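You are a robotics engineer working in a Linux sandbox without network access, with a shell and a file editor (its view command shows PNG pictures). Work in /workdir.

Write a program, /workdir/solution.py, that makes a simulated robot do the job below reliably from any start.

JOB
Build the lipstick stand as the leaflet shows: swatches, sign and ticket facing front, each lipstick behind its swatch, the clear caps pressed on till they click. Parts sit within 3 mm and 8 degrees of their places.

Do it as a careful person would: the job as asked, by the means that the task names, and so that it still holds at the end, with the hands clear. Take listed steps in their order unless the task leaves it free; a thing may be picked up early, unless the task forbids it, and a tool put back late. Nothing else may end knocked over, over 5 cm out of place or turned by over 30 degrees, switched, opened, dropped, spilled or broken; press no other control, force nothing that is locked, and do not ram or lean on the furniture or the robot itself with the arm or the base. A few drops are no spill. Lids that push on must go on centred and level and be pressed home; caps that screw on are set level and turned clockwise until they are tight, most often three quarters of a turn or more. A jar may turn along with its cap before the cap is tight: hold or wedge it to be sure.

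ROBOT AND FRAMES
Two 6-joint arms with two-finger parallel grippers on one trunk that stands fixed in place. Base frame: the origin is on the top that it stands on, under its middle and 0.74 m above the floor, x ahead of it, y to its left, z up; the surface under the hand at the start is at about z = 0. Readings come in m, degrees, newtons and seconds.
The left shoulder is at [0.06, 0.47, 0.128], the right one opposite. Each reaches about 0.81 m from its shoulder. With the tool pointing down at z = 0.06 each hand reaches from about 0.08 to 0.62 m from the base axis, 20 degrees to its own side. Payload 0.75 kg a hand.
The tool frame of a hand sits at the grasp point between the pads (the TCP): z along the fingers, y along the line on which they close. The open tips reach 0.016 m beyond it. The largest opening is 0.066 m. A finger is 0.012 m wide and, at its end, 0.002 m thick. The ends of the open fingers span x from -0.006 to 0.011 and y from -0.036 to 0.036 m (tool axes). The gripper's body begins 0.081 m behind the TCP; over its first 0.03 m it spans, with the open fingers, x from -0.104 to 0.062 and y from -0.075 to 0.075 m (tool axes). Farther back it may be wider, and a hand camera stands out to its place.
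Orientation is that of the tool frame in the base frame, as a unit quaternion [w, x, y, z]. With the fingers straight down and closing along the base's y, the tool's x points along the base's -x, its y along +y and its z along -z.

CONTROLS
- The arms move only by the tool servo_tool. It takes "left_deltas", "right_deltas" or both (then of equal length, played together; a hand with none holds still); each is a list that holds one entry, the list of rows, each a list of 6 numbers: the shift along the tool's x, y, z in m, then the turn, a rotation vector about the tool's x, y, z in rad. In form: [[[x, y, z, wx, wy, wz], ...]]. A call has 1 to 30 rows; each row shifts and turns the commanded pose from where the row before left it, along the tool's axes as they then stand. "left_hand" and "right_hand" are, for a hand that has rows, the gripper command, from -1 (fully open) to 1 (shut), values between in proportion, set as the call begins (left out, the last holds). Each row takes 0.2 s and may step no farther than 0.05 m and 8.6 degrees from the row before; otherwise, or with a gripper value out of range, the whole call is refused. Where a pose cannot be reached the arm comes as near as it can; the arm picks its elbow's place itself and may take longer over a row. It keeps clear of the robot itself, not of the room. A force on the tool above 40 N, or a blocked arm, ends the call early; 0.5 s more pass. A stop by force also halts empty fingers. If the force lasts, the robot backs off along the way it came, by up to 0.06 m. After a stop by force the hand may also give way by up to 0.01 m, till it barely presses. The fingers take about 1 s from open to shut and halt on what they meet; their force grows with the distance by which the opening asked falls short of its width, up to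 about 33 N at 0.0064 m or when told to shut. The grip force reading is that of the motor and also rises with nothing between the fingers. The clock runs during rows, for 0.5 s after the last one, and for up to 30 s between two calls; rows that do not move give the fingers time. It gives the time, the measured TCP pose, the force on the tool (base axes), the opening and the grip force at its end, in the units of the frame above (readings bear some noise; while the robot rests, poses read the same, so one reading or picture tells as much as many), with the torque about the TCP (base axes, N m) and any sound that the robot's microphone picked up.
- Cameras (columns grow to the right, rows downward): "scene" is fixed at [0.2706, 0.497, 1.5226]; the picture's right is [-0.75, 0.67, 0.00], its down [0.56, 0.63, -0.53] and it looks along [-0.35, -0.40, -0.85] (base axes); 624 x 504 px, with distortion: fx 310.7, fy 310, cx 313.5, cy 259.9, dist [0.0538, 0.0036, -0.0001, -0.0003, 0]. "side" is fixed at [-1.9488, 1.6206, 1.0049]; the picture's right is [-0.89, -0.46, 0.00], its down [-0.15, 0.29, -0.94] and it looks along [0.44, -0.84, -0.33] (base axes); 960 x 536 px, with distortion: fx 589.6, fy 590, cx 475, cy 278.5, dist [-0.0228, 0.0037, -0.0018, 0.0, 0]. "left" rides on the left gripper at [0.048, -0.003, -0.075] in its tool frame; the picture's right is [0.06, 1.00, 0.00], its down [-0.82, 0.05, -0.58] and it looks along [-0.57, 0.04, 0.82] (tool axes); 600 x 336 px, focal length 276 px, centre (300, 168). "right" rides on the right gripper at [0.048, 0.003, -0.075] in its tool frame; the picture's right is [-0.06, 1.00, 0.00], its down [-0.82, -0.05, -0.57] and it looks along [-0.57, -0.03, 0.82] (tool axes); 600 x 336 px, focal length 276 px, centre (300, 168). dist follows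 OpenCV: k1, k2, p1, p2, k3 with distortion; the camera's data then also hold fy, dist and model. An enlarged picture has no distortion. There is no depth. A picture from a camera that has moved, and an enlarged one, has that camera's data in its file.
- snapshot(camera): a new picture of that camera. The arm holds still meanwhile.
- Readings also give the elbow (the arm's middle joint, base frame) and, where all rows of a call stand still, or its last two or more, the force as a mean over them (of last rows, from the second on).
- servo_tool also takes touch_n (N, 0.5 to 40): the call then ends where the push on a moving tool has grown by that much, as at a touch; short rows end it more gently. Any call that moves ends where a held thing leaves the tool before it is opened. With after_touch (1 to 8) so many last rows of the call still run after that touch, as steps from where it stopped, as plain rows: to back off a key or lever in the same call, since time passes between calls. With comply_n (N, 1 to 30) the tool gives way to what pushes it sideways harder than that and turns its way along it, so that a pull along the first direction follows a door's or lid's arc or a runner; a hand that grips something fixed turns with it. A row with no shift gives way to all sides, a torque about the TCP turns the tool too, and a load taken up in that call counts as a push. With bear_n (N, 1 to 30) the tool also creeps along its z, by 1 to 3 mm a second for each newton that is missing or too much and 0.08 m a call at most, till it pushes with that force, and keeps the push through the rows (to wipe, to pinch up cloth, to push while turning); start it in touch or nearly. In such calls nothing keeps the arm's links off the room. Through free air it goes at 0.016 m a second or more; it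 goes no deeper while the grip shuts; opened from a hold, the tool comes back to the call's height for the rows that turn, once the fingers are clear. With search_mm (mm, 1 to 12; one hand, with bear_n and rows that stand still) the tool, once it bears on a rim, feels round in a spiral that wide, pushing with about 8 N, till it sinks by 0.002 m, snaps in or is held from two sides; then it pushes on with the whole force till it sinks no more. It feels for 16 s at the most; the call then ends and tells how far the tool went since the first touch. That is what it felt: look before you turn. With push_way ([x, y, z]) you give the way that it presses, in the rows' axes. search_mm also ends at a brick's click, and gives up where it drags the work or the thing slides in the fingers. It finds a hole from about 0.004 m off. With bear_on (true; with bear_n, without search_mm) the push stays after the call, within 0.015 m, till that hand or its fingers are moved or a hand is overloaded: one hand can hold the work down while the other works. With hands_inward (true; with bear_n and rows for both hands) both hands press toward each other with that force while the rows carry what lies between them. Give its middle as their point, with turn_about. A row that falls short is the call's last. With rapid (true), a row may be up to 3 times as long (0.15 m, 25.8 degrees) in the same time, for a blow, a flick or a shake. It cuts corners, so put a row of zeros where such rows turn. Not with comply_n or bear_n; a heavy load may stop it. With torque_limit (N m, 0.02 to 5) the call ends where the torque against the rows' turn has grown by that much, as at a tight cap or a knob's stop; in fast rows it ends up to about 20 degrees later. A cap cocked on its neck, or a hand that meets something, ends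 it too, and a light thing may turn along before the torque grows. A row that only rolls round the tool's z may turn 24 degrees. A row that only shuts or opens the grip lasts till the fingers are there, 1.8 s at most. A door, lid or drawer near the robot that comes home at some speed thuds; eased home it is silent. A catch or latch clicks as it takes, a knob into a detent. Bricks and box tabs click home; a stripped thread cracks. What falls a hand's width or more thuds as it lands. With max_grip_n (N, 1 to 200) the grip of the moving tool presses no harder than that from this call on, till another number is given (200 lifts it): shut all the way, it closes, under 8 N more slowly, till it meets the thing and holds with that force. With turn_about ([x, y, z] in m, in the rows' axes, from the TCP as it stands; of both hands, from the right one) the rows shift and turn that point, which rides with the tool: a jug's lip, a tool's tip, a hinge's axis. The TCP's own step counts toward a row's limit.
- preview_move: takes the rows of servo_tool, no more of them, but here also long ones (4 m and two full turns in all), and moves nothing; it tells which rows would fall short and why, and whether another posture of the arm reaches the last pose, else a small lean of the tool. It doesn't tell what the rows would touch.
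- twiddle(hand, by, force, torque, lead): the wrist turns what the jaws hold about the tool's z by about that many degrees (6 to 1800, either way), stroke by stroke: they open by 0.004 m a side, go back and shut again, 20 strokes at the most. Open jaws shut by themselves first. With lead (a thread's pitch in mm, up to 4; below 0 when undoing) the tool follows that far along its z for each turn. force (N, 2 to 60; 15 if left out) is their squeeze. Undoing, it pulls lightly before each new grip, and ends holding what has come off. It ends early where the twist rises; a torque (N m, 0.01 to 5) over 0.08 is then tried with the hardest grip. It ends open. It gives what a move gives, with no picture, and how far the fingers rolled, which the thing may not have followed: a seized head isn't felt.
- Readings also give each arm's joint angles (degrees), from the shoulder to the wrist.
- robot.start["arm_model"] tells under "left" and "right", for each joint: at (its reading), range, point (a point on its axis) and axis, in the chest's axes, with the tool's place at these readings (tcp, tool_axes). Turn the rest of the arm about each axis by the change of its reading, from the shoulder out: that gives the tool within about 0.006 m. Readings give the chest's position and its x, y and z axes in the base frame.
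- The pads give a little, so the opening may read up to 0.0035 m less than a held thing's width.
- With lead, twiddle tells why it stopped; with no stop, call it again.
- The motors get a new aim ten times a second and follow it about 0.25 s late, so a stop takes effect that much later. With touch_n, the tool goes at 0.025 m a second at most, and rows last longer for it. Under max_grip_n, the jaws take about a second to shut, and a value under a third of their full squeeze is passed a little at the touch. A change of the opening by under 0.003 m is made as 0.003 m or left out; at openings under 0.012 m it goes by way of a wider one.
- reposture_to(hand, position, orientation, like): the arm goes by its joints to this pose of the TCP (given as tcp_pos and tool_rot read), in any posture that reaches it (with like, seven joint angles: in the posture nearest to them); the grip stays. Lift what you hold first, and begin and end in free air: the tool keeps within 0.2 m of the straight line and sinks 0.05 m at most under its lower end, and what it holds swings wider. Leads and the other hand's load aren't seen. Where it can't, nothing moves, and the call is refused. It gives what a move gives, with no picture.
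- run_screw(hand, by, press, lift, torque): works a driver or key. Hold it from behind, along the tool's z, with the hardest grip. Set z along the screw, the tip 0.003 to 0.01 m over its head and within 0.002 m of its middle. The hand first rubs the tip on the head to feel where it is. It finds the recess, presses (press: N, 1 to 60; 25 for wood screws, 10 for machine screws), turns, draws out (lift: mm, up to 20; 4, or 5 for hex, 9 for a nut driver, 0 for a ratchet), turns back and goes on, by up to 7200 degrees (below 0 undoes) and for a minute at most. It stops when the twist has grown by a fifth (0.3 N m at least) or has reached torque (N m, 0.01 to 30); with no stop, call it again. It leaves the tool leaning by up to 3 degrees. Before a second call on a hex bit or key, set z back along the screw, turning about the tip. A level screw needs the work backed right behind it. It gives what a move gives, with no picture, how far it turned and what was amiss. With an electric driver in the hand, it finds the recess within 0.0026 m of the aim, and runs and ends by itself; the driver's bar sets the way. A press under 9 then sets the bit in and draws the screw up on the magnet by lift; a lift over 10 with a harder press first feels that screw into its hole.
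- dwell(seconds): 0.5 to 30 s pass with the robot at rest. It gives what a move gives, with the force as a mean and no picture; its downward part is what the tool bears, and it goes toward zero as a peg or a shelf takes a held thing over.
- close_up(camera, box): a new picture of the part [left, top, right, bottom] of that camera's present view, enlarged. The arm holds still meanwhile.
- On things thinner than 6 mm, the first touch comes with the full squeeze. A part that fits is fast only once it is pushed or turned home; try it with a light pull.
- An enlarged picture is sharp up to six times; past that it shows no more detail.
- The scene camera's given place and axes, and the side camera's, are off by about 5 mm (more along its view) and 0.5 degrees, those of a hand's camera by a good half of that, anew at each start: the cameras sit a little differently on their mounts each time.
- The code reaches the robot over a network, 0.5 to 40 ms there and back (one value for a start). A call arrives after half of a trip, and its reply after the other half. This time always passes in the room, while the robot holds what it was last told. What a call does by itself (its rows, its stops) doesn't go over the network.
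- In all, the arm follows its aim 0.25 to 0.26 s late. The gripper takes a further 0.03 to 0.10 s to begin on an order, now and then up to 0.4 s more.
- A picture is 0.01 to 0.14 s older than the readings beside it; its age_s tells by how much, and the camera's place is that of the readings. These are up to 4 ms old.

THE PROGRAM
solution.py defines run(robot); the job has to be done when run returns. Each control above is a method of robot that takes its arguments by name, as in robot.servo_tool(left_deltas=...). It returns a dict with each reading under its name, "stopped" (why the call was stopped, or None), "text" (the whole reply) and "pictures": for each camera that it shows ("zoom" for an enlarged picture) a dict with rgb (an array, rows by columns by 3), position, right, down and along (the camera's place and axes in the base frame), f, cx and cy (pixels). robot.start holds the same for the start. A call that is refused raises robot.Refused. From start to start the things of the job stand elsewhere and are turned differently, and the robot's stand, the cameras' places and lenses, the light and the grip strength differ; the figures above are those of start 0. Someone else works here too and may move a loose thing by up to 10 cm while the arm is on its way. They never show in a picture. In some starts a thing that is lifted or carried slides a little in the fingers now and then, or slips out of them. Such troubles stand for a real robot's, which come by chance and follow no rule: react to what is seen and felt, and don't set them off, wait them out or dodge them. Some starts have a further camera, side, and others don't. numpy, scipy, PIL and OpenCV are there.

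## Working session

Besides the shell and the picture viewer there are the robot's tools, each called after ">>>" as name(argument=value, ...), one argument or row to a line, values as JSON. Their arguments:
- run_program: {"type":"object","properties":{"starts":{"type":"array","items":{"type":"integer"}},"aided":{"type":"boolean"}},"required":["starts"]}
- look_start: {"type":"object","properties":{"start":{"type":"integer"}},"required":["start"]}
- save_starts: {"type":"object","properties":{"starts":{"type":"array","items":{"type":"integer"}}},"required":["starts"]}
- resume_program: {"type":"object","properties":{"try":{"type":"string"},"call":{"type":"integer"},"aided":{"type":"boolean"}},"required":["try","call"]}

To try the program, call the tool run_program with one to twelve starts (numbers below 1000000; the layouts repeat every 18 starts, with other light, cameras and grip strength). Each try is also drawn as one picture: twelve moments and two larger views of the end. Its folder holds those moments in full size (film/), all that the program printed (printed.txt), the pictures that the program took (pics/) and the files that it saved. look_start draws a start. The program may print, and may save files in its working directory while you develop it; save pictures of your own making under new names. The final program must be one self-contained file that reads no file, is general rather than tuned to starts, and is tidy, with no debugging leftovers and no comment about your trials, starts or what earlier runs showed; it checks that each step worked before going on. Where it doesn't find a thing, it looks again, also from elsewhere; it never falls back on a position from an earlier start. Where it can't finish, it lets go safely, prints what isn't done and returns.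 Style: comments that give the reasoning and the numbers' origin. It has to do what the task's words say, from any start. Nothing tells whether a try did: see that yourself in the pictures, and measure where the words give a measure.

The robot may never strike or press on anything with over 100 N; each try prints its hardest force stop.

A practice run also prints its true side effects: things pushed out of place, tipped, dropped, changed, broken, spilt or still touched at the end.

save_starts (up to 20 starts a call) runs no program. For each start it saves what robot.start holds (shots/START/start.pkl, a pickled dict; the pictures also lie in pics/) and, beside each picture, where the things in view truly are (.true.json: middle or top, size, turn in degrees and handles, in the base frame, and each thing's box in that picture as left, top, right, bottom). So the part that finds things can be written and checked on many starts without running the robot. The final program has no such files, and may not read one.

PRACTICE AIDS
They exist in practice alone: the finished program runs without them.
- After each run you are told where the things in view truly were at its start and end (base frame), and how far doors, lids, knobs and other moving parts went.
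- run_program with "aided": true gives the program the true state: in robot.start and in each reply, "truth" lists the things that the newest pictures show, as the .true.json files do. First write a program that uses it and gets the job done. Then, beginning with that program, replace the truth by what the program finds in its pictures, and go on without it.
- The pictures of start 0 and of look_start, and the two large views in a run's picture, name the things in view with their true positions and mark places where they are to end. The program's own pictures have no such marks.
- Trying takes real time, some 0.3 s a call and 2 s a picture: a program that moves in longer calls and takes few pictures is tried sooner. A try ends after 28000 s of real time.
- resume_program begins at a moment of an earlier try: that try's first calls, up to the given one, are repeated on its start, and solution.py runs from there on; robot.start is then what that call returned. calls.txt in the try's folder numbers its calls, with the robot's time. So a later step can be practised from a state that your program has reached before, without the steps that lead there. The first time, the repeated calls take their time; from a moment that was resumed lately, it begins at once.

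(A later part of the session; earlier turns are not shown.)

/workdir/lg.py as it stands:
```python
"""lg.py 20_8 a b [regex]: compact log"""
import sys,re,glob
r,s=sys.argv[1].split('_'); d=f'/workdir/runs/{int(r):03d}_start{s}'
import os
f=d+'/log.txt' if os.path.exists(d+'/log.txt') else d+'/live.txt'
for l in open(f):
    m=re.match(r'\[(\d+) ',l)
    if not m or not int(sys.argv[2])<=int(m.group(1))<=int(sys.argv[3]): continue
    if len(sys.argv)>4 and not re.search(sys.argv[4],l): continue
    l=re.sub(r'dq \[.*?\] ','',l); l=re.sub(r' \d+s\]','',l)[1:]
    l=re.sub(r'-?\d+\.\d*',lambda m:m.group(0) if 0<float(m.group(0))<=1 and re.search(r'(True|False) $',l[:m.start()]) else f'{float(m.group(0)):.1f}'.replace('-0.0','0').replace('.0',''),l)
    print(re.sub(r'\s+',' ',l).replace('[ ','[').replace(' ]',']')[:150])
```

>>> run_program(
  starts=[0,1,2,3,4,5,7,9,10,13],
  aided=true,
)

```text
start 0: the program ran to its end; ended at 1335 s after 817 calls; force stops 0; side effects: none; picture: runs/033_start0/film.png
truly, at the start (base frame, m): lipstick stand plinth middle [0.27, 0.021, 0.011], turned -85.0 degrees; stepped side panel middle [0.291, 0.26, 0.066], turned -90.0 degrees; stepped side panel middle [0.291, 0.2, 0.066], turned -90.0 degrees; pale swatch bar middle [0.289, -0.251, 0.008], turned -79.0 degrees; dark swatch bar middle [0.406, -0.226, 0.008], turned -92.0 degrees; header sign middle [0.403, 0.28, 0.047], turned -90.0 degrees; white swab cup middle [0.087, 0.207, 0.021], turned -65.0 degrees; grey swab cup middle [0.174, 0.249, 0.021], turned -62.0 degrees; beige lipstick middle [0.222, -0.291, 0.034], turned -93.0 degrees; pink lipstick middle [0.127, -0.089, 0.034], turned -63.0 degrees; orange lipstick middle [0.239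, -0.43, 0.034], turned -120.0 degrees; red lipstick middle [0.1, -0.174, 0.034], turned -66.0 degrees; purple lipstick middle [0.097, -0.287, 0.034], turned -126.0 degrees; brown lipstick middle [0.218, -0.234, 0.034], turned -88.0 degrees; lipstick stand leaflet middle [0.551, -0.194, 0.133], turned -92.0 degrees
truly, at the end (base frame, m): lipstick stand plinth middle [0.27, 0.021, 0.011], turned -85.0 degrees; stepped side panel middle [0.303, -0.06, 0.07], turned -85.0 degrees; stepped side panel middle [0.287, 0.109, 0.07], turned -85.0 degrees; pale swatch bar middle [0.262, 0.022, 0.046], turned -84.0 degrees; dark swatch bar middle [0.304, 0.026, 0.086], turned -85.0 degrees; header sign middle [0.337, 0.028, 0.145], turned -85.0 degrees; price ticket middle [0.204, 0.016, 0.032], turned -84.0 degrees; white swab cup middle [0.205, 0.091, 0.035], turned 105.0 degrees; grey swab cup middle [0.219, -0.058, 0.035], turned -117.0 degrees; beige lipstick middle [0.257, 0.068, 0.076], turned 1.0 degrees; pink lipstick middle [0.261, 0.022, 0.076], turned -178.0 degrees; orange lipstick middle [0.267, -0.025, 0.076], turned 21.0 degrees; red lipstick middle [0.3, 0.073, 0.116], turned 164.0 degrees; purple lipstick middle [0.304, 0.026, 0.116], turned 106.0 degrees; brown lipstick middle [0.308, -0.021, 0.116], turned 8.0 degrees; lipstick cap middle [0.3, 0.073, 0.136], turned -39.0 degrees
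Setback at the grey cup: the cup isn't where it was.
0+H 1+H 2+H 3+H 4+++H 5+H 6+H 7+H 8-+H 9-+H 10+H 11++H(16) 12++H(12) 13++H(20) 14++H(12) 15++H(16) 16++H(12) 17+H 18+H 19!+H 312MB cpu 133
calls 817 pics 156 2549s

start 1: the program ran to its end; ended at 1387 s after 856 calls; force stops 0; side effects: none; picture: runs/033_start1/film.png
truly, at the start (base frame, m): lipstick stand plinth middle [0.287, -0.029, 0.011], turned -68.0 degrees; stepped side panel middle [0.341, 0.21, 0.066], turned -90.0 degrees; stepped side panel middle [0.341, 0.15, 0.066], turned -90.0 degrees; pale swatch bar middle [0.343, -0.294, 0.008], turned -76.0 degrees; dark swatch bar middle [0.423, -0.308, 0.008], turned -89.0 degrees; header sign middle [0.453, 0.23, 0.047], turned -90.0 degrees; price ticket middle [0.336, 0.29, 0.028], turned -90.0 degrees; white swab cup middle [0.118, 0.055, 0.021], turned -85.0 degrees; grey swab cup middle [0.202, 0.275, 0.021], turned -106.0 degrees; beige lipstick middle [0.168, -0.26, 0.034], turned -60.0 degrees; pink lipstick middle [0.271, -0.192, 0.034], turned -83.0 degrees; orange lipstick middle [0.348, -0.465, 0.034], turned -91.0 degrees; red lipstick middle [0.168, -0.193, 0.034], turned -93.0 degrees; purple lipstick middle [0.251, -0.38, 0.034], turned -102.0 degrees; brown lipstick middle [0.259, -0.332, 0.034], turned -95.0 degrees; lipstick cap middle [0.093, -0.074, 0.022], turned -75.0 degrees
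truly, at the end (base frame, m): lipstick stand plinth middle [0.287, -0.028, 0.011], turned -68.0 degrees; stepped side panel middle [0.278, 0.06, 0.07], turned -68.0 degrees; stepped side panel middle [0.342, -0.097, 0.07], turned -68.0 degrees; pale swatch bar middle [0.279, -0.03, 0.046], turned -68.0 degrees; dark swatch bar middle [0.318, -0.015, 0.086], turned -68.0 degrees; header sign middle [0.349, -0.003, 0.145], turned -68.0 degrees; price ticket middle [0.225, -0.053, 0.032], turned -68.0 degrees; white swab cup middle [0.205, 0.02, 0.035], turned 86.0 degrees; grey swab cup middle [0.261, -0.12, 0.035], turned 5.0 degrees; beige lipstick middle [0.261, 0.013, 0.076], turned 173.0 degrees; pink lipstick middle [0.279, -0.03, 0.076], turned -180.0 degrees; orange lipstick middle [0.296, -0.075, 0.076], turned 38.0 degrees; red lipstick middle [0.3, 0.028, 0.116], turned -175.0 degrees; purple lipstick middle [0.317, -0.014, 0.116], turned 40.0 degrees; brown lipstick middle [0.335, -0.058, 0.116], turned -163.0 degrees; lipstick cap middle [0.3, 0.028, 0.136], turned 173.0 degrees
Setback at the white cup: the white cup doesn't sit right.
0+H 1+H 2+H 3+H 4+++H 5+H 6+H 7+H 8+H 9+H 10+H 11++H(16) 12++H(16) 13++H(20) 14+-+H(12) 15++H(16) 16xxxx++H(16) 17-+H 18+H! 19+H 304MB cpu 143
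calls 856 pics 153 2486s

start 2: the program ran to its end; ended at 1354 s after 849 calls; force stops 0; side effects: none; picture: runs/033_start2/film.png
truly, at the start (base frame, m): lipstick stand plinth middle [0.266, -0.003, 0.011], turned -88.0 degrees; stepped side panel middle [0.341, 0.21, 0.066], turned -90.0 degrees; stepped side panel middle [0.341, 0.15, 0.066], turned -90.0 degrees; pale swatch bar middle [0.337, -0.263, 0.008], turned -91.0 degrees; dark swatch bar middle [0.416, -0.285, 0.008], turned -101.0 degrees; header sign middle [0.453, 0.23, 0.047], turned -90.0 degrees; price ticket middle [0.336, 0.29, 0.028], turned -90.0 degrees; white swab cup middle [0.245, 0.15, 0.021], turned -83.0 degrees; grey swab cup middle [0.088, 0.208, 0.021], turned -88.0 degrees; beige lipstick middle [0.278, -0.344, 0.034], turned -103.0 degrees; pink lipstick middle [0.391, -0.106, 0.034], turned -83.0 degrees; orange lipstick middle [0.329, -0.473, 0.034], turned -115.0 degrees; red lipstick middle [0.24, -0.15, 0.034], turned -95.0 degrees; purple lipstick middle [0.379, -0.423, 0.034], turned -65.0 degrees; brown lipstick middle [0.288, -0.285, 0.034], turned -103.0 degrees; lipstick cap middle [0.283, -0.416, 0.022], turned -106.0 degrees
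truly, at the end (base frame, m): lipstick stand plinth middle [0.266, -0.003, 0.011], turned -88.0 degrees; stepped side panel middle [0.289, 0.083, 0.07], turned -88.0 degrees; stepped side panel middle [0.294, -0.087, 0.07], turned -88.0 degrees; pale swatch bar middle [0.258, -0.002, 0.046], turned -88.0 degrees; dark swatch bar middle [0.3, -0.001, 0.086], turned -88.0 degrees; header sign middle [0.334, -0.002, 0.145], turned -88.0 degrees; price ticket middle [0.2, -0.005, 0.032], turned -89.0 degrees; white swab cup middle [0.206, 0.07, 0.035], turned -112.0 degrees; grey swab cup middle [0.21, -0.08, 0.035], turned 63.0 degrees; beige lipstick middle [0.257, 0.044, 0.076], turned 138.0 degrees; pink lipstick middle [0.258, -0.002, 0.076], turned -157.0 degrees; orange lipstick middle [0.259, -0.049, 0.076], turned -21.0 degrees; red lipstick middle [0.299, 0.045, 0.116], turned 177.0 degrees; purple lipstick middle [0.3, -0.002, 0.116], turned -153.0 degrees; brown lipstick middle [0.302, -0.049, 0.116], turned 123.0 degrees; lipstick cap middle [0.257, 0.044, 0.096], turned 97.0 degrees
0+H 1+H 2+H 3+H 4+-+-+H 5+H 6+H 7+H 8+H 9+H 10-+H 11++H(12) 12+-+H(16) 13++H(12) 14++H(16) 15++H(12) 16x+-+H(16) 17+H 18+H 19+H 354MB cpu 157
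calls 849 pics 152 2478s

start 3: the program ran to its end; ended at 1409 s after 844 calls; force stops 0; side effects: none; picture: runs/033_start3/film.png
truly, at the start (base frame, m): lipstick stand plinth middle [0.312, 0.002, 0.011], turned -93.0 degrees; stepped side panel middle [0.341, 0.26, 0.066], turned -90.0 degrees; stepped side panel middle [0.341, 0.2, 0.066], turned -90.0 degrees; pale swatch bar middle [0.331, -0.303, 0.008], turned -96.0 degrees; dark swatch bar middle [0.42, -0.267, 0.008], turned -104.0 degrees; header sign middle [0.453, 0.28, 0.047], turned -90.0 degrees; price ticket middle [0.336, 0.34, 0.028], turned -90.0 degrees; white swab cup middle [0.102, 0.098, 0.021], turned -81.0 degrees; grey swab cup middle [0.187, 0.217, 0.021], turned -96.0 degrees; beige lipstick middle [0.156, -0.282, 0.034], turned -55.0 degrees; pink lipstick middle [0.178, -0.1, 0.034], turned -101.0 degrees; orange lipstick middle [0.208, -0.443, 0.034], turned -109.0 degrees; red lipstick middle [0.279, -0.168, 0.034], turned -125.0 degrees; purple lipstick middle [0.252, -0.284, 0.034], turned -87.0 degrees; brown lipstick middle [0.17, -0.194, 0.034], turned -97.0 degrees; lipstick cap middle [0.341, -0.167, 0.022], turned -126.0 degrees
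truly, at the end (base frame, m): lipstick stand plinth middle [0.312, 0.002, 0.011], turned -93.0 degrees; stepped side panel middle [0.342, 0.085, 0.07], turned -93.0 degrees; stepped side panel middle [0.333, -0.085, 0.07], turned -93.0 degrees; pale swatch bar middle [0.304, 0.002, 0.046], turned -93.0 degrees; dark swatch bar middle [0.346, -0.001, 0.086], turned -93.0 degrees; header sign middle [0.38, -0.002, 0.145], turned -93.0 degrees; price ticket middle [0.247, 0.005, 0.032], turned -93.0 degrees; white swab cup middle [0.259, 0.08, 0.035], turned 66.0 degrees; grey swab cup middle [0.251, -0.071, 0.035], turned 22.0 degrees; beige lipstick middle [0.307, 0.049, 0.076], turned 166.0 degrees; pink lipstick middle [0.305, 0.002, 0.076], turned -43.0 degrees; orange lipstick middle [0.302, -0.046, 0.076], turned 100.0 degrees; red lipstick middle [0.349, 0.046, 0.116], turned 159.0 degrees; purple lipstick middle [0.346, -0.001, 0.116], turned -174.0 degrees; brown lipstick middle [0.343, -0.048, 0.116], turned 110.0 degrees; lipstick cap middle [0.349, 0.046, 0.136], turned 158.0 degrees
[77] LYING cap [ 152.15 -382.64]
0+H 1+H 2--+H 3+H 4+++H 5+H 6+H 7+H 8-+H 9+H 10xxxxx+H 11++H(8) 12++H(12) 13++H(16) 14++H(12) 15x+-+H(20) 16x++H(20) 17+H 18+H 19+H 313MB cpu 153
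calls 844 pics 151 2640s

start 4: the program ran to its end; ended at 1468 s after 919 calls; force stops 0; side effects: none; picture: runs/033_start4/film.png
truly, at the start (base frame, m): lipstick stand plinth middle [0.273, 0.035, 0.011], turned -73.0 degrees; stepped side panel middle [0.341, 0.26, 0.066], turned -90.0 degrees; stepped side panel middle [0.341, 0.2, 0.066], turned -90.0 degrees; pale swatch bar middle [0.352, -0.23, 0.008], turned -101.0 degrees; dark swatch bar middle [0.448, -0.235, 0.008], turned -95.0 degrees; header sign middle [0.453, 0.28, 0.047], turned -90.0 degrees; price ticket middle [0.336, 0.34, 0.028], turned -90.0 degrees; white swab cup middle [0.167, 0.222, 0.021], turned -78.0 degrees; grey swab cup middle [0.224, 0.304, 0.021], turned -123.0 degrees; beige lipstick middle [0.158, -0.252, 0.034], turned -90.0 degrees; pink lipstick middle [0.277, -0.13, 0.034], turned -110.0 degrees; orange lipstick middle [0.151, -0.32, 0.034], turned -107.0 degrees; red lipstick middle [0.149, -0.177, 0.034], turned -104.0 degrees; purple lipstick middle [0.159, -0.376, 0.034], turned -82.0 degrees; brown lipstick middle [0.269, -0.243, 0.034], turned -73.0 degrees; lipstick cap middle [0.278, -0.195, 0.022], turned -80.0 degrees
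truly, at the end (base frame, m): lipstick stand plinth middle [0.273, 0.036, 0.011], turned -73.0 degrees; stepped side panel middle [0.272, 0.125, 0.07], turned -73.0 degrees; stepped side panel middle [0.323, -0.038, 0.07], turned -73.0 degrees; pale swatch bar middle [0.265, 0.034, 0.046], turned -73.0 degrees; dark swatch bar middle [0.306, 0.046, 0.086], turned -73.0 degrees; header sign middle [0.337, 0.056, 0.145], turned -73.0 degrees; price ticket middle [0.21, 0.016, 0.032], turned -73.0 degrees; white swab cup middle [0.196, 0.09, 0.035], turned 76.0 degrees; grey swab cup middle [0.241, -0.053, 0.035], turned -1.0 degrees; beige lipstick middle [0.251, 0.08, 0.076], turned 136.0 degrees; pink lipstick middle [0.265, 0.035, 0.076], turned 148.0 degrees; orange lipstick middle [0.279, -0.011, 0.076], turned 105.0 degrees; red lipstick middle [0.292, 0.091, 0.116], turned 153.0 degrees; purple lipstick middle [0.306, 0.046, 0.116], turned 145.0 degrees; brown lipstick middle [0.32, 0.001, 0.116], turned -161.0 degrees; lipstick cap middle [0.32, 0.001, 0.136], turned 155.0 degrees
Setback at the pale bar: the bar isn't where it was.
0+H 1+H 2!+H 3+H 4+---h++---h+++H 5+H 6xxx+H 7+H 8+H 9+H 10---h-+H 11++H(16) 12++H(16) 13++H(16) 14++H(16) 15++H(12) 16++H(20) 17+H 18+H 19+H 318MB cpu 154
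calls 919 pics 163 2716s

start 5: the program ran to its end; ended at 1452 s after 938 calls; force stops 0; side effects: none; picture: runs/033_start5/film.png
truly, at the start (base frame, m): lipstick stand plinth middle [0.264, -0.046, 0.011], turned -95.0 degrees; stepped side panel middle [0.341, 0.21, 0.066], turned -90.0 degrees; stepped side panel middle [0.341, 0.15, 0.066], turned -90.0 degrees; pale swatch bar middle [0.352, -0.334, 0.008], turned -78.0 degrees; dark swatch bar middle [0.449, -0.271, 0.008], turned -89.0 degrees; header sign middle [0.453, 0.23, 0.047], turned -90.0 degrees; price ticket middle [0.336, 0.29, 0.028], turned -90.0 degrees; white swab cup middle [0.132, 0.057, 0.021], turned -107.0 degrees; grey swab cup middle [0.099, 0.15, 0.021], turned -97.0 degrees; beige lipstick middle [0.155, -0.34, 0.034], turned -93.0 degrees; pink lipstick middle [0.398, -0.061, 0.034], turned -123.0 degrees; orange lipstick middle [0.265, -0.445, 0.034], turned -70.0 degrees; red lipstick middle [0.393, -0.18, 0.034], turned -62.0 degrees; purple lipstick middle [0.281, -0.402, 0.034], turned -84.0 degrees; brown lipstick middle [0.262, -0.295, 0.034], turned -115.0 degrees; lipstick cap middle [0.083, -0.237, 0.022], turned -82.0 degrees
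truly, at the end (base frame, m): lipstick stand plinth middle [0.264, -0.046, 0.011], turned -95.0 degrees; stepped side panel middle [0.282, -0.132, 0.07], turned -95.0 degrees; stepped side panel middle [0.296, 0.037, 0.07], turned -95.0 degrees; pale swatch bar middle [0.256, -0.044, 0.046], turned -95.0 degrees; dark swatch bar middle [0.297, -0.049, 0.086], turned -95.0 degrees; header sign middle [0.331, -0.052, 0.145], turned -95.0 degrees; price ticket middle [0.198, -0.041, 0.032], turned -95.0 degrees; white swab cup middle [0.213, 0.033, 0.035], turned 24.0 degrees; grey swab cup middle [0.2, -0.116, 0.035], turned 34.0 degrees; beige lipstick middle [0.261, 0.003, 0.076], turned 111.0 degrees; pink lipstick middle [0.257, -0.044, 0.076], turned 130.0 degrees; orange lipstick middle [0.253, -0.091, 0.076], turned 17.0 degrees; red lipstick middle [0.302, -0.002, 0.116], turned -127.0 degrees; purple lipstick middle [0.297, -0.049, 0.116], turned 31.0 degrees; brown lipstick middle [0.293, -0.096, 0.116], turned 150.0 degrees; lipstick cap middle [0.257, -0.044, 0.096], turned 141.0 degrees
0+H 1-+H 2+H 3+H 4+--+---h+++H 5+H 6+H 7+H 8+H 9+H 10+H 11++H(16) 12+-+H(12) 13++H(24) 14+--+H(16) 15++H(20) 16++H(8) 17+H 18+H 19+H 307MB cpu 146
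calls 938 pics 153 2727s

start 7: the program ran to its end; ended at 1423 s after 923 calls; force stops 0; side effects: none; picture: runs/033_start7/film.png
truly, at the start (base frame, m): lipstick stand plinth middle [0.25, -0.037, 0.011], turned -81.0 degrees; stepped side panel middle [0.341, 0.21, 0.066], turned -90.0 degrees; stepped side panel middle [0.341, 0.15, 0.066], turned -90.0 degrees; pale swatch bar middle [0.332, -0.278, 0.008], turned -82.0 degrees; dark swatch bar middle [0.417, -0.279, 0.008], turned -97.0 degrees; header sign middle [0.453, 0.23, 0.047], turned -90.0 degrees; price ticket middle [0.336, 0.29, 0.028], turned -90.0 degrees; white swab cup middle [0.105, 0.127, 0.021], turned -124.0 degrees; grey swab cup middle [0.168, 0.22, 0.021], turned -99.0 degrees; beige lipstick middle [0.253, -0.336, 0.034], turned -81.0 degrees; pink lipstick middle [0.255, -0.191, 0.034], turned -77.0 degrees; orange lipstick middle [0.338, -0.44, 0.034], turned -111.0 degrees; red lipstick middle [0.251, -0.247, 0.034], turned -78.0 degrees; purple lipstick middle [0.171, -0.366, 0.034], turned -77.0 degrees; brown lipstick middle [0.271, -0.294, 0.034], turned -90.0 degrees; sponge applicator middle [0.266, 0.448, 0.013], turned -90.0 degrees
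truly, at the end (base frame, m): lipstick stand plinth middle [0.25, -0.037, 0.011], turned -81.0 degrees; stepped side panel middle [0.262, 0.051, 0.07], turned -81.0 degrees; stepped side panel middle [0.288, -0.117, 0.07], turned -81.0 degrees; pale swatch bar middle [0.242, -0.038, 0.046], turned -81.0 degrees; dark swatch bar middle [0.283, -0.031, 0.086], turned -81.0 degrees; header sign middle [0.316, -0.027, 0.145], turned -81.0 degrees; price ticket middle [0.185, -0.047, 0.032], turned -81.0 degrees; white swab cup middle [0.181, 0.028, 0.035], turned 38.0 degrees; grey swab cup middle [0.204, -0.12, 0.035], turned 47.0 degrees; beige lipstick middle [0.235, 0.009, 0.076], turned 168.0 degrees; pink lipstick middle [0.242, -0.038, 0.076], turned 127.0 degrees; orange lipstick middle [0.25, -0.084, 0.076], turned -26.0 degrees; red lipstick middle [0.276, 0.015, 0.116], turned 171.0 degrees; purple lipstick middle [0.284, -0.031, 0.116], turned 141.0 degrees; brown lipstick middle [0.291, -0.078, 0.116], turned 5.0 degrees; lipstick cap middle [0.235, 0.009, 0.096], turned 133.0 degrees
Setback at the back middle lipstick: the right arm fell short.
Setback at the back middle lipstick: the right arm finds no free way.
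0+H 1+H 2+H 3+H 4+++H 5+H 6!xx!xxxxx+H 7+H 8+H 9+H 10+H 11+-+H(20) 12+---h++H(16) 13+---h++H 14++H(12) 15++H(20) 16x++H(16) 17+H 18+H 19+H 306MB cpu 132
calls 923 pics 153 2665s

start 9: the program ran to its end; ended at 1336 s after 881 calls; force stops 0; side effects: none; picture: runs/033_start9/film.png
truly, at the start (base frame, m): lipstick stand plinth middle [0.327, -0.046, 0.011], turned -90.0 degrees; stepped side panel middle [0.341, 0.21, 0.066], turned -90.0 degrees; stepped side panel middle [0.341, 0.15, 0.066], turned -90.0 degrees; pale swatch bar middle [0.33, -0.353, 0.008], turned -96.0 degrees; dark swatch bar middle [0.42, -0.344, 0.008], turned -89.0 degrees; header sign middle [0.453, 0.23, 0.047], turned -90.0 degrees; price ticket middle [0.336, 0.29, 0.028], turned -90.0 degrees; white swab cup middle [0.182, 0.099, 0.021], turned -87.0 degrees; grey swab cup middle [0.093, 0.115, 0.021], turned -113.0 degrees; beige lipstick middle [0.165, -0.248, 0.034], turned -66.0 degrees; pink lipstick middle [0.192, -0.053, 0.034], turned -90.0 degrees; orange lipstick middle [0.296, -0.49, 0.034], turned -93.0 degrees; red lipstick middle [0.306, -0.184, 0.034], turned -92.0 degrees; purple lipstick middle [0.258, -0.402, 0.034], turned -101.0 degrees; brown lipstick middle [0.249, -0.188, 0.034], turned -99.0 degrees; lipstick cap middle [0.261, -0.254, 0.022], turned -104.0 degrees
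truly, at the end (base frame, m): lipstick stand plinth middle [0.327, -0.046, 0.011], turned -90.0 degrees; stepped side panel middle [0.352, -0.131, 0.07], turned -90.0 degrees; stepped side panel middle [0.353, 0.039, 0.07], turned -90.0 degrees; pale swatch bar middle [0.318, -0.046, 0.046], turned -90.0 degrees; dark swatch bar middle [0.361, -0.046, 0.086], turned -90.0 degrees; header sign middle [0.394, -0.047, 0.145], turned -90.0 degrees; price ticket middle [0.261, -0.046, 0.032], turned -90.0 degrees; white swab cup middle [0.27, 0.029, 0.035], turned -118.0 degrees; grey swab cup middle [0.269, -0.12, 0.035], turned 172.0 degrees; beige lipstick middle [0.319, 0.0, 0.076], turned 145.0 degrees; pink lipstick middle [0.318, -0.046, 0.076], turned 151.0 degrees; orange lipstick middle [0.318, -0.093, 0.076], turned 43.0 degrees; red lipstick middle [0.361, 0.002, 0.116], turned -167.0 degrees; purple lipstick middle [0.361, -0.046, 0.116], turned 124.0 degrees; brown lipstick middle [0.361, -0.093, 0.116], turned 126.0 degrees; lipstick cap middle [0.361, -0.046, 0.136], turned 152.0 degrees
0+H 1+H 2+H 3+H 4++---h+++H 5+H 6+H 7+H 8+H 9--+H 10+H 11++H(20) 12++H(12) 13++H(16) 14++H(12) 15++H(16) 16++H(20) 17+H 18+H 19+H 297MB cpu 119
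calls 881 pics 147 2544s

start 10: the program ran to its end; ended at 1312 s after 848 calls; force stops 0; side effects: none; picture: runs/033_start10/film.png
truly, at the start (base frame, m): lipstick stand plinth middle [0.286, -0.02, 0.011], turned -76.0 degrees; stepped side panel middle [0.341, 0.21, 0.066], turned -90.0 degrees; stepped side panel middle [0.341, 0.15, 0.066], turned -90.0 degrees; pale swatch bar middle [0.344, -0.302, 0.008], turned -86.0 degrees; dark swatch bar middle [0.43, -0.325, 0.008], turned -80.0 degrees; header sign middle [0.453, 0.23, 0.047], turned -90.0 degrees; price ticket middle [0.336, 0.29, 0.028], turned -90.0 degrees; white swab cup middle [0.107, 0.019, 0.021], turned -98.0 degrees; grey swab cup middle [0.163, 0.194, 0.021], turned -53.0 degrees; beige lipstick middle [0.17, -0.23, 0.034], turned -111.0 degrees; pink lipstick middle [0.278, -0.176, 0.034], turned -78.0 degrees; orange lipstick middle [0.294, -0.471, 0.034], turned -57.0 degrees; red lipstick middle [0.271, -0.229, 0.034], turned -73.0 degrees; purple lipstick middle [0.252, -0.332, 0.034], turned -99.0 degrees; brown lipstick middle [0.255, -0.289, 0.034], turned -95.0 degrees; lipstick cap middle [0.123, -0.093, 0.022], turned -63.0 degrees
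truly, at the end (base frame, m): lipstick stand plinth middle [0.286, -0.02, 0.011], turned -76.0 degrees; stepped side panel middle [0.29, 0.069, 0.07], turned -76.0 degrees; stepped side panel middle [0.33, -0.096, 0.07], turned -76.0 degrees; pale swatch bar middle [0.278, -0.021, 0.046], turned -76.0 degrees; dark swatch bar middle [0.319, -0.011, 0.086], turned -76.0 degrees; header sign middle [0.351, -0.004, 0.145], turned -76.0 degrees; price ticket middle [0.221, -0.035, 0.032], turned -76.0 degrees; white swab cup middle [0.212, 0.039, 0.035], turned 51.0 degrees; grey swab cup middle [0.247, -0.106, 0.035], turned 82.0 degrees; beige lipstick middle [0.267, 0.024, 0.076], turned -51.0 degrees; pink lipstick middle [0.278, -0.021, 0.076], turned -33.0 degrees; orange lipstick middle [0.289, -0.067, 0.076], turned 48.0 degrees; red lipstick middle [0.307, 0.035, 0.116], turned -164.0 degrees; purple lipstick middle [0.319, -0.01, 0.116], turned -177.0 degrees; brown lipstick middle [0.33, -0.056, 0.116], turned -171.0 degrees; lipstick cap middle [0.319, -0.01, 0.136], turned 177.0 degrees
0+H 1+H 2+H 3+H 4+-+-+H 5+H 6+H 7+H 8-+H 9+H 10+H 11+--+H(8) 12++H(12) 13+--+H(20) 14+--+H(12) 15+-+H(16) 16xxxxxx++H(12) 17-+H 18+H 19+H 305MB cpu 145
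calls 848 pics 148 2497s

start 13: the program ran to its end; ended at 1504 s after 956 calls; force stops 0; side effects: none; picture: runs/033_start13/film.png
truly, at the start (base frame, m): lipstick stand plinth middle [0.247, -0.031, 0.011], turned -109.0 degrees; stepped side panel middle [0.341, 0.21, 0.066], turned -90.0 degrees; stepped side panel middle [0.341, 0.15, 0.066], turned -90.0 degrees; pale swatch bar middle [0.363, -0.345, 0.008], turned -86.0 degrees; dark swatch bar middle [0.437, -0.214, 0.008], turned -87.0 degrees; header sign middle [0.453, 0.23, 0.047], turned -90.0 degrees; price ticket middle [0.336, 0.29, 0.028], turned -90.0 degrees; white swab cup middle [0.203, 0.165, 0.021], turned -98.0 degrees; grey swab cup middle [0.258, 0.278, 0.021], turned -123.0 degrees; beige lipstick middle [0.164, -0.238, 0.034], turned -84.0 degrees; pink lipstick middle [0.304, -0.194, 0.034], turned -92.0 degrees; orange lipstick middle [0.156, -0.374, 0.034], turned -100.0 degrees; red lipstick middle [0.148, -0.191, 0.034], turned -88.0 degrees; purple lipstick middle [0.25, -0.397, 0.034], turned -85.0 degrees; brown lipstick middle [0.255, -0.343, 0.034], turned -85.0 degrees; lipstick cap middle [0.258, -0.251, 0.022], turned -103.0 degrees
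truly, at the end (base frame, m): lipstick stand plinth middle [0.247, -0.031, 0.011], turned -109.0 degrees; stepped side panel middle [0.244, -0.119, 0.07], turned -109.0 degrees; stepped side panel middle [0.299, 0.042, 0.07], turned -109.0 degrees; pale swatch bar middle [0.24, -0.027, 0.046], turned -109.0 degrees; dark swatch bar middle [0.279, -0.041, 0.086], turned -109.0 degrees; header sign middle [0.311, -0.053, 0.145], turned -109.0 degrees; price ticket middle [0.185, -0.01, 0.032], turned -109.0 degrees; white swab cup middle [0.217, 0.058, 0.035], turned 19.0 degrees; grey swab cup middle [0.169, -0.083, 0.035], turned -169.0 degrees; beige lipstick middle [0.255, 0.017, 0.076], turned 119.0 degrees; pink lipstick middle [0.241, -0.027, 0.076], turned 159.0 degrees; orange lipstick middle [0.225, -0.072, 0.076], turned -13.0 degrees; red lipstick middle [0.294, 0.003, 0.116], turned -62.0 degrees; purple lipstick middle [0.28, -0.04, 0.116], turned 122.0 degrees; brown lipstick middle [0.265, -0.085, 0.116], turned 121.0 degrees; lipstick cap middle [0.28, -0.04, 0.136], turned 133.0 degrees
Setback at the sign: the sign has turned in the fingers.
0+H 1+H 2+H 3-+H 4+-+---h++---h!+++H 5+H 6+H 7+H 8+H 9+H 10xxxxx+H 11++H(20) 12++H(16) 13++H(20) 14++H(24) 15++H(20) 16++H(20) 17+H 18+H 19+H 301MB cpu 146
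calls 956 pics 154 2780s
```

```bash
cd /workdir && cp -r src old/src_ctx8b
python lg.py 33_7 0 999 | sed -n '/STEP 13/,/DONE 13/p' | grep -E "SOUND|PECK|HOME|seat err|peck|settle|press|slide|track" | cut -c1-110 | tail -48; ls runs/033_start3/film | tail -4
```

```text
638 peck right 3 mm [0.1 -0.1 2.5] F [-1.1, -4.8, 1.3] w=19.9 
639 peck right 3 mm [0.2 0.5 5.1] F [-0.1, -0.1, 6.3] w=19.9 
640 peck right 1 mm [-0.8 0.5 0.1] F [3.1, 6.2, -1] w=19.9 
640 PECK False 
641 slide right 1 mm [-0.5 -0.2 3] F [1.1, 2.4, 1.2] w=19.9 
647 settle right 6 calls [0.3 0.3 -0.1] 
648 peck right 3 mm [0.6 0.4 3] F [-3.3, -7, 3.5] w=19.9 
649 peck right 3 mm [0.3 -0.1 5.2] F [-0.6, -3.9, 7.1] w=19.9 
650 peck right 1 mm [-1.1 0.2 0.8] F [2.6, 6.7, -0.1] w=19.9 
650 PECK False 
651 slide right 1 mm [-1.8 -0.6 -0.3] F [-0.1, 0.6, 2.9] w=19.9 
652 settle right 1 calls [-0.1 -0.1 0.1] 
653 peck right 3 mm [0.4 0.7 3.3] F [-1.2, -3.4, 4] w=19.9 
654 peck right 3 mm [0.1 1.1 6] F [-2.3, -7.8, 4.4] w=19.9 
655 peck right 1 mm [-0.9 0.1 0.1] F [3.2, 5.2, -1.7] w=19.9 
655 PECK False 
655 HOME False 
655 seat error cap 2.6 21.4 0.4 
656 slide right 5 mm [0.1 1.3 0.1] F [1.6, 2.2, -4.2] w=19.9 
657 slide right 1 mm [-1 0.2 0.6] F [3.5, 8.3, 0.7] w=19.9 
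658 track right f=421 lipstick True 0.96 n=48 z=0.4 [-0.1 -0.1 0.1 0.1 0 0] 
658 track right f=421 cap True 0.99 n=111 z=0.6 [-0.5 0 0 0.1 0.6 -0.1] 
660 track left f=771 lipstick True 1.00 n=56 z=0.4 [0 0 0.2 -0.1 -0.1 0] 
660 track left f=771 cap True 0.99 n=85 z=0.8 [0.1 0.1 -0.3 0.1 0.2 0.1] 
661 slide right 2 mm [-0.2 0.2 -0.6] F [4.8, 9.2, 1.7] w=19.9 
666 settle right 5 calls [-0.2 0.1 -0.6] 
667 peck right 3 mm [0.2 0 0.5] F [-2.1, -3.1, 0.6] w=19.9 
667 PECK True 
668 slide right 4 mm [-0.1 1.1 0] F [0.1, 0.9, 3.4] w=19.9 
679 settle right 11 calls [0.1 0.4 -0.4] 
680 peck right 3 mm [0.5 0.5 2.6] F [-2.9, -6.4, 2.9] w=19.9 
681 peck right 3 mm [-0.2 0.1 0.1] F [-1.2, -3.9, -0.4] w=19.9 
681 PECK True 
682 slide right 5 mm [-0.2 0.1 1.3] F [3.3, 7.4, 1.6] w=19.9 
682 seat error cap 0.2 0.3 0.3 
682 HOME True 
683 press 4 mm [0.1 -0.1 -0.4] F [2.1, 5.4, 9.3] w=19.9 
684 press 8 mm [0 -0.8 -0.4] F [-0.9, -1.2, 11.1] w=19.9 
685 press 12 mm [-0.9 -1.7 -0.8] F [1, -0.3, 15.5] w=19.9 
686 press 16 mm [-0.9 -1.5 -1] F [-1.7, -2.7, 19.4] w=19.9 
687 press 20 mm [-0.9 -1.5 -2] F [-1.4, -2.2, 22.9] w=19.9 
688 press 24 mm [-1.1 -2.4 -8.2] F [0, 0, 23.3] w=19.9 
689 SOUND heard: snap 
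689 press 28 mm [-2.5 -3.5 -20.8] F [-1, -2.2, 23] w=19.3 
692 slide right 7 mm [0.7 0.1 -0.3] F [1.6, 1.7, -4] w=30.5 
693 track right f=686 lipstick True 0.98 n=56 z=1.3 [0 -0.8 -0.1 -0.2 0 -0.1] 
693 track right f=686 cap True 0.90 n=63 z=2 [1.1 0.4 0.9 0.4 1 0] 
693 seat error cap 2.8 -19.6 2.2 
08_854s.png
09_1054s.png
10_1232s.png
11_1409s.png
```

View /workdir/runs/033_start3/film.png

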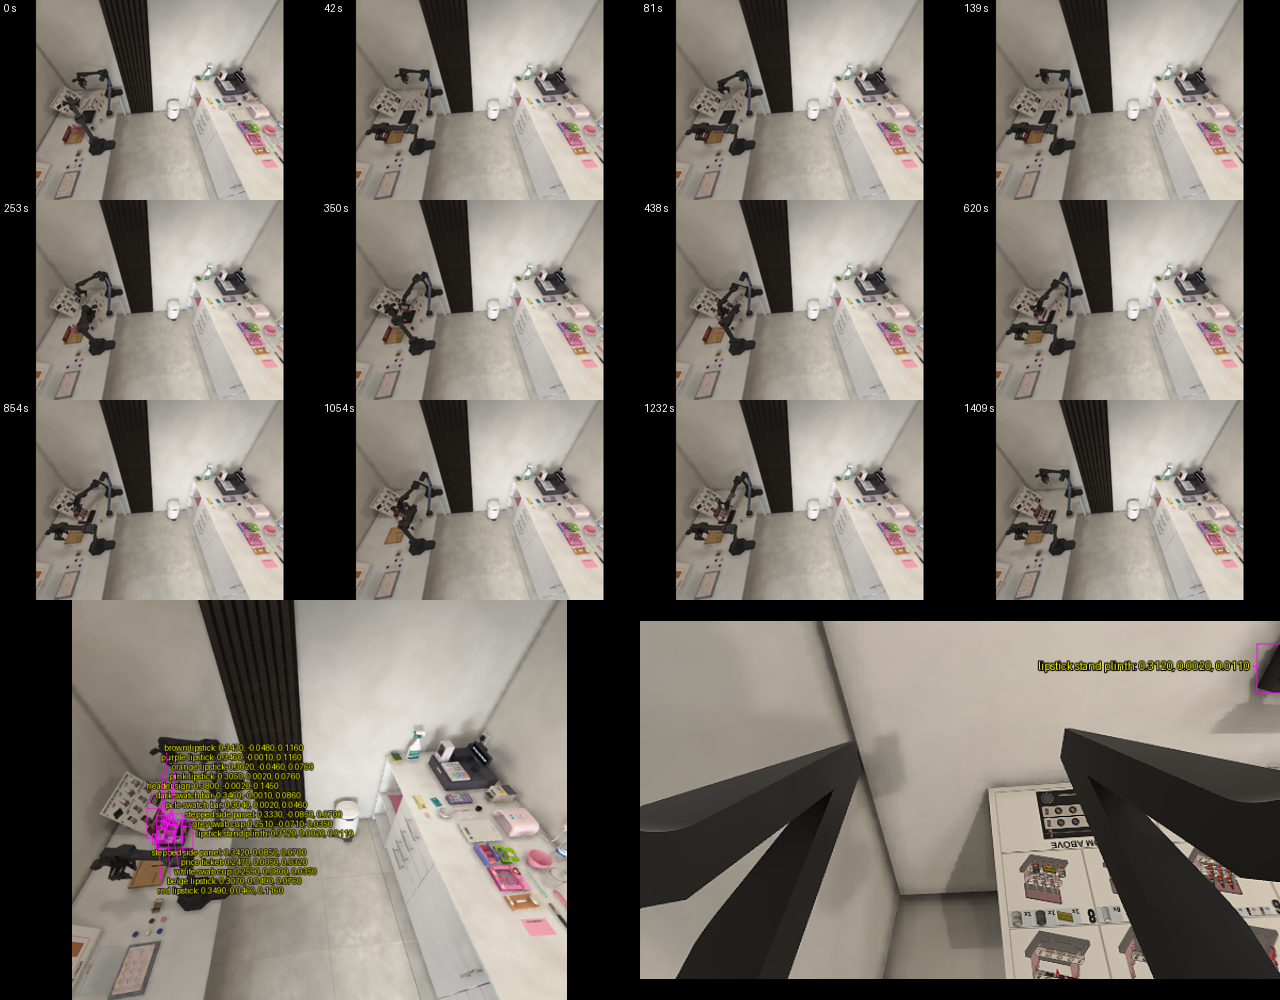

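```bash
cd /workdir && for s in 9 4; do echo == $s; python lg.py 33_$s 0 999 | sed -n '/STEP 4/,/DONE 4/p' | grep -E "choose|track.*sign|PECK|HOME|seat err|peck|settle" | sed 's/ left//; s/ F .*//; s/track //' | cut -c1-90 | tail -n +6 | head -42; done
```

```text
== 9
233 f=276 sign True 1.00 n=46 z=0.8 [0 -1.4 -0.2 -0.8 0 0.2] 
235 right f=759 sign True 0.94 n=161 z=1.3 [0.7 2.2 0.3 1.6 -0.3 -0.4] 
238 right f=898 sign True 0.98 n=62 z=1.6 [-0.2 -0.6 0.4 -0.1 0.3 0.3] 
241 right f=643 sign True 0.85 n=93 z=0.6 [-0.4 -2.5 0.5 -1.8 0.6 1.6] 
254 settle 12 calls [-0.6 -1 -1.9 -0.5 -1 -2.3] 
255 peck 3 mm [-0.4 0.2 -1.7]
255 PECK True 
262 settle 6 calls [-0.6 -0.3 0.6 0.2 -0.3 0.4] 
263 peck 3 mm [-0.1 -0.3 -0.1]
263 PECK True 
270 settle 6 calls [-1 -2.7 2.3 -0.6 -2.7 3.9] 
271 peck 3 mm [-0.1 -0.9 9.5]
272 peck 3 mm [-0.5 -0.7 11.9]
273 peck 1 mm [-0.1 0 1.2]
273 PECK False 
280 settle 6 calls [0.4 0.4 2.9 0.6 0.4 3.6] 
281 peck 3 mm [-0.9 -2.2 9.5]
282 peck 3 mm [-0.8 -1.2 12]
283 peck 1 mm [0 -0.3 1.4]
283 PECK False 
290 settle 6 calls [-0.9 -2.4 2.2 -0.8 -2.4 4.1] 
291 peck 3 mm [-0.1 -1.2 9.5]
292 peck 3 mm [-0.5 -2.3 11.8]
293 peck 1 mm [-0.5 -0.7 -1.1]
293 PECK False 
293 HOME False 
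293 seat error sign 10.8 16.5 1.8 
296 f=276 sign True 0.96 n=45 z=1.4 [0.3 0.6 -0.2 0.2 -0.4 -1.4] 
298 right f=898 sign True 0.77 n=126 z=5.8 [-8.4 0.4 1.4 0.1 6.6 -0.2] 
301 right f=819 sign True 1.00 n=92 z=2.5 [0.4 1.2 0 0.7 0.3 0.3] 
303 right f=818 sign True 0.98 n=119 z=1.3 [0.2 0.3 -0.4 0 -0.1 -0.1] 
316 settle 12 calls [-1.2 1.5 -2.7 -0.6 1.5 -2.9] 
317 peck 3 mm [0.6 0.5 -1.4]
317 PECK True 
324 settle 6 calls [-0.3 0.9 -2.3 0.1 0.9 -3.6] 
325 peck 3 mm [0.6 -0.8 -2.8]
325 PECK True 
332 settle 6 calls [0.1 -0.3 -1.2 0 -0.3 -1.5] 
333 peck 3 mm [0.3 -0.9 -2.4]
333 PECK True 
336 f=276 sign True 0.97 n=40 z=0.3 [0 0 0 0 0 0] 
336 seat error sign 1.4 1 0.4 
== 4
257 f=276 sign True 0.98 n=50 z=3 [-0.1 4.8 -0.1 3.6 0 -0.1] 
259 right f=857 sign True 0.90 n=160 z=2.9 [0.7 -3.8 0.3 -2.7 -1.1 -1.2] 
262 right f=898 sign True 1.00 n=35 z=3.2 [0.4 2 -0.6 0.1 -0.1 -0.5] 
265 right f=841 sign True 0.91 n=123 z=1.2 [-0.5 -3.6 1.6 -2.5 1.9 4.2] 
270 settle 4 calls [0.3 0.2 -0.7 -0.1 0 -1.1] 
271 peck 3 mm [0.2 -0.6 1.7]
272 peck 3 mm [0.4 -0.2 -1.4]
272 PECK True 
273 settle 0 calls [0.2 0.2 0.2 0 0.1 0.6] 
274 peck 3 mm [-0.1 -0.2 4.6]
275 peck 3 mm [-0.5 0.4 6.9]
276 peck 1 mm [-0.1 -0.1 1.4]
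276 PECK False 
283 settle 6 calls [-1.5 -0.6 0.3 -1.8 -0.6 0.3] 
284 peck 3 mm [0.1 -0.1 4.6]
285 peck 3 mm [-0.6 -0.1 7]
286 peck 1 mm [-0.5 0.2 1.6]
286 PECK False 
293 settle 6 calls [-0.4 -0.6 -0.5 0.1 -0.4 0.2] 
294 peck 3 mm [0.3 0 4.4]
295 peck 3 mm [-0.6 0.3 6.8]
296 peck 1 mm [-0.1 -0.1 0.3]
296 PECK False 
296 HOME False 
296 seat error sign 3.3 26.9 1.2 
299 f=276 sign True 0.58 n=66 z=2.3 [-2.9 1.8 -1.4 1.1 2.3 0.3] 
301 right f=805 sign True 0.96 n=113 z=0.9 [2.3 0 1.3 0 -1.4 -0.9] 
303 right f=882 sign True 0.99 n=142 z=4.1 [-0.9 -1.3 -0.2 0.6 -0.5 -1.8] 
306 right f=651 sign True 0.85 n=99 z=0.7 [-0.8 -2.8 0.5 -2 0.4 0.7] 
310 settle 3 calls [0 -0.1 -0.1 0.1 -0.1 -0.8] 
311 peck 3 mm [0.1 -0.1 0.4]
311 PECK True 
318 settle 6 calls [-0.6 1.1 0.3 -1 1 -0.3] 
319 peck 3 mm [-0.4 0.2 4.4]
320 peck 3 mm [-0.5 0.2 3]
320 PECK True 
327 settle 6 calls [0.5 -1.5 2.8 -0.2 -1.8 4.1] 
328 peck 3 mm [0.1 -1.5 9.8]
329 peck 3 mm [-0.4 -0.6 12.4]
330 peck 1 mm [-0.1 -0.2 1.4]
330 PECK False 
337 settle 6 calls [0.1 0.2 2 0 0.2 2.1] 
```

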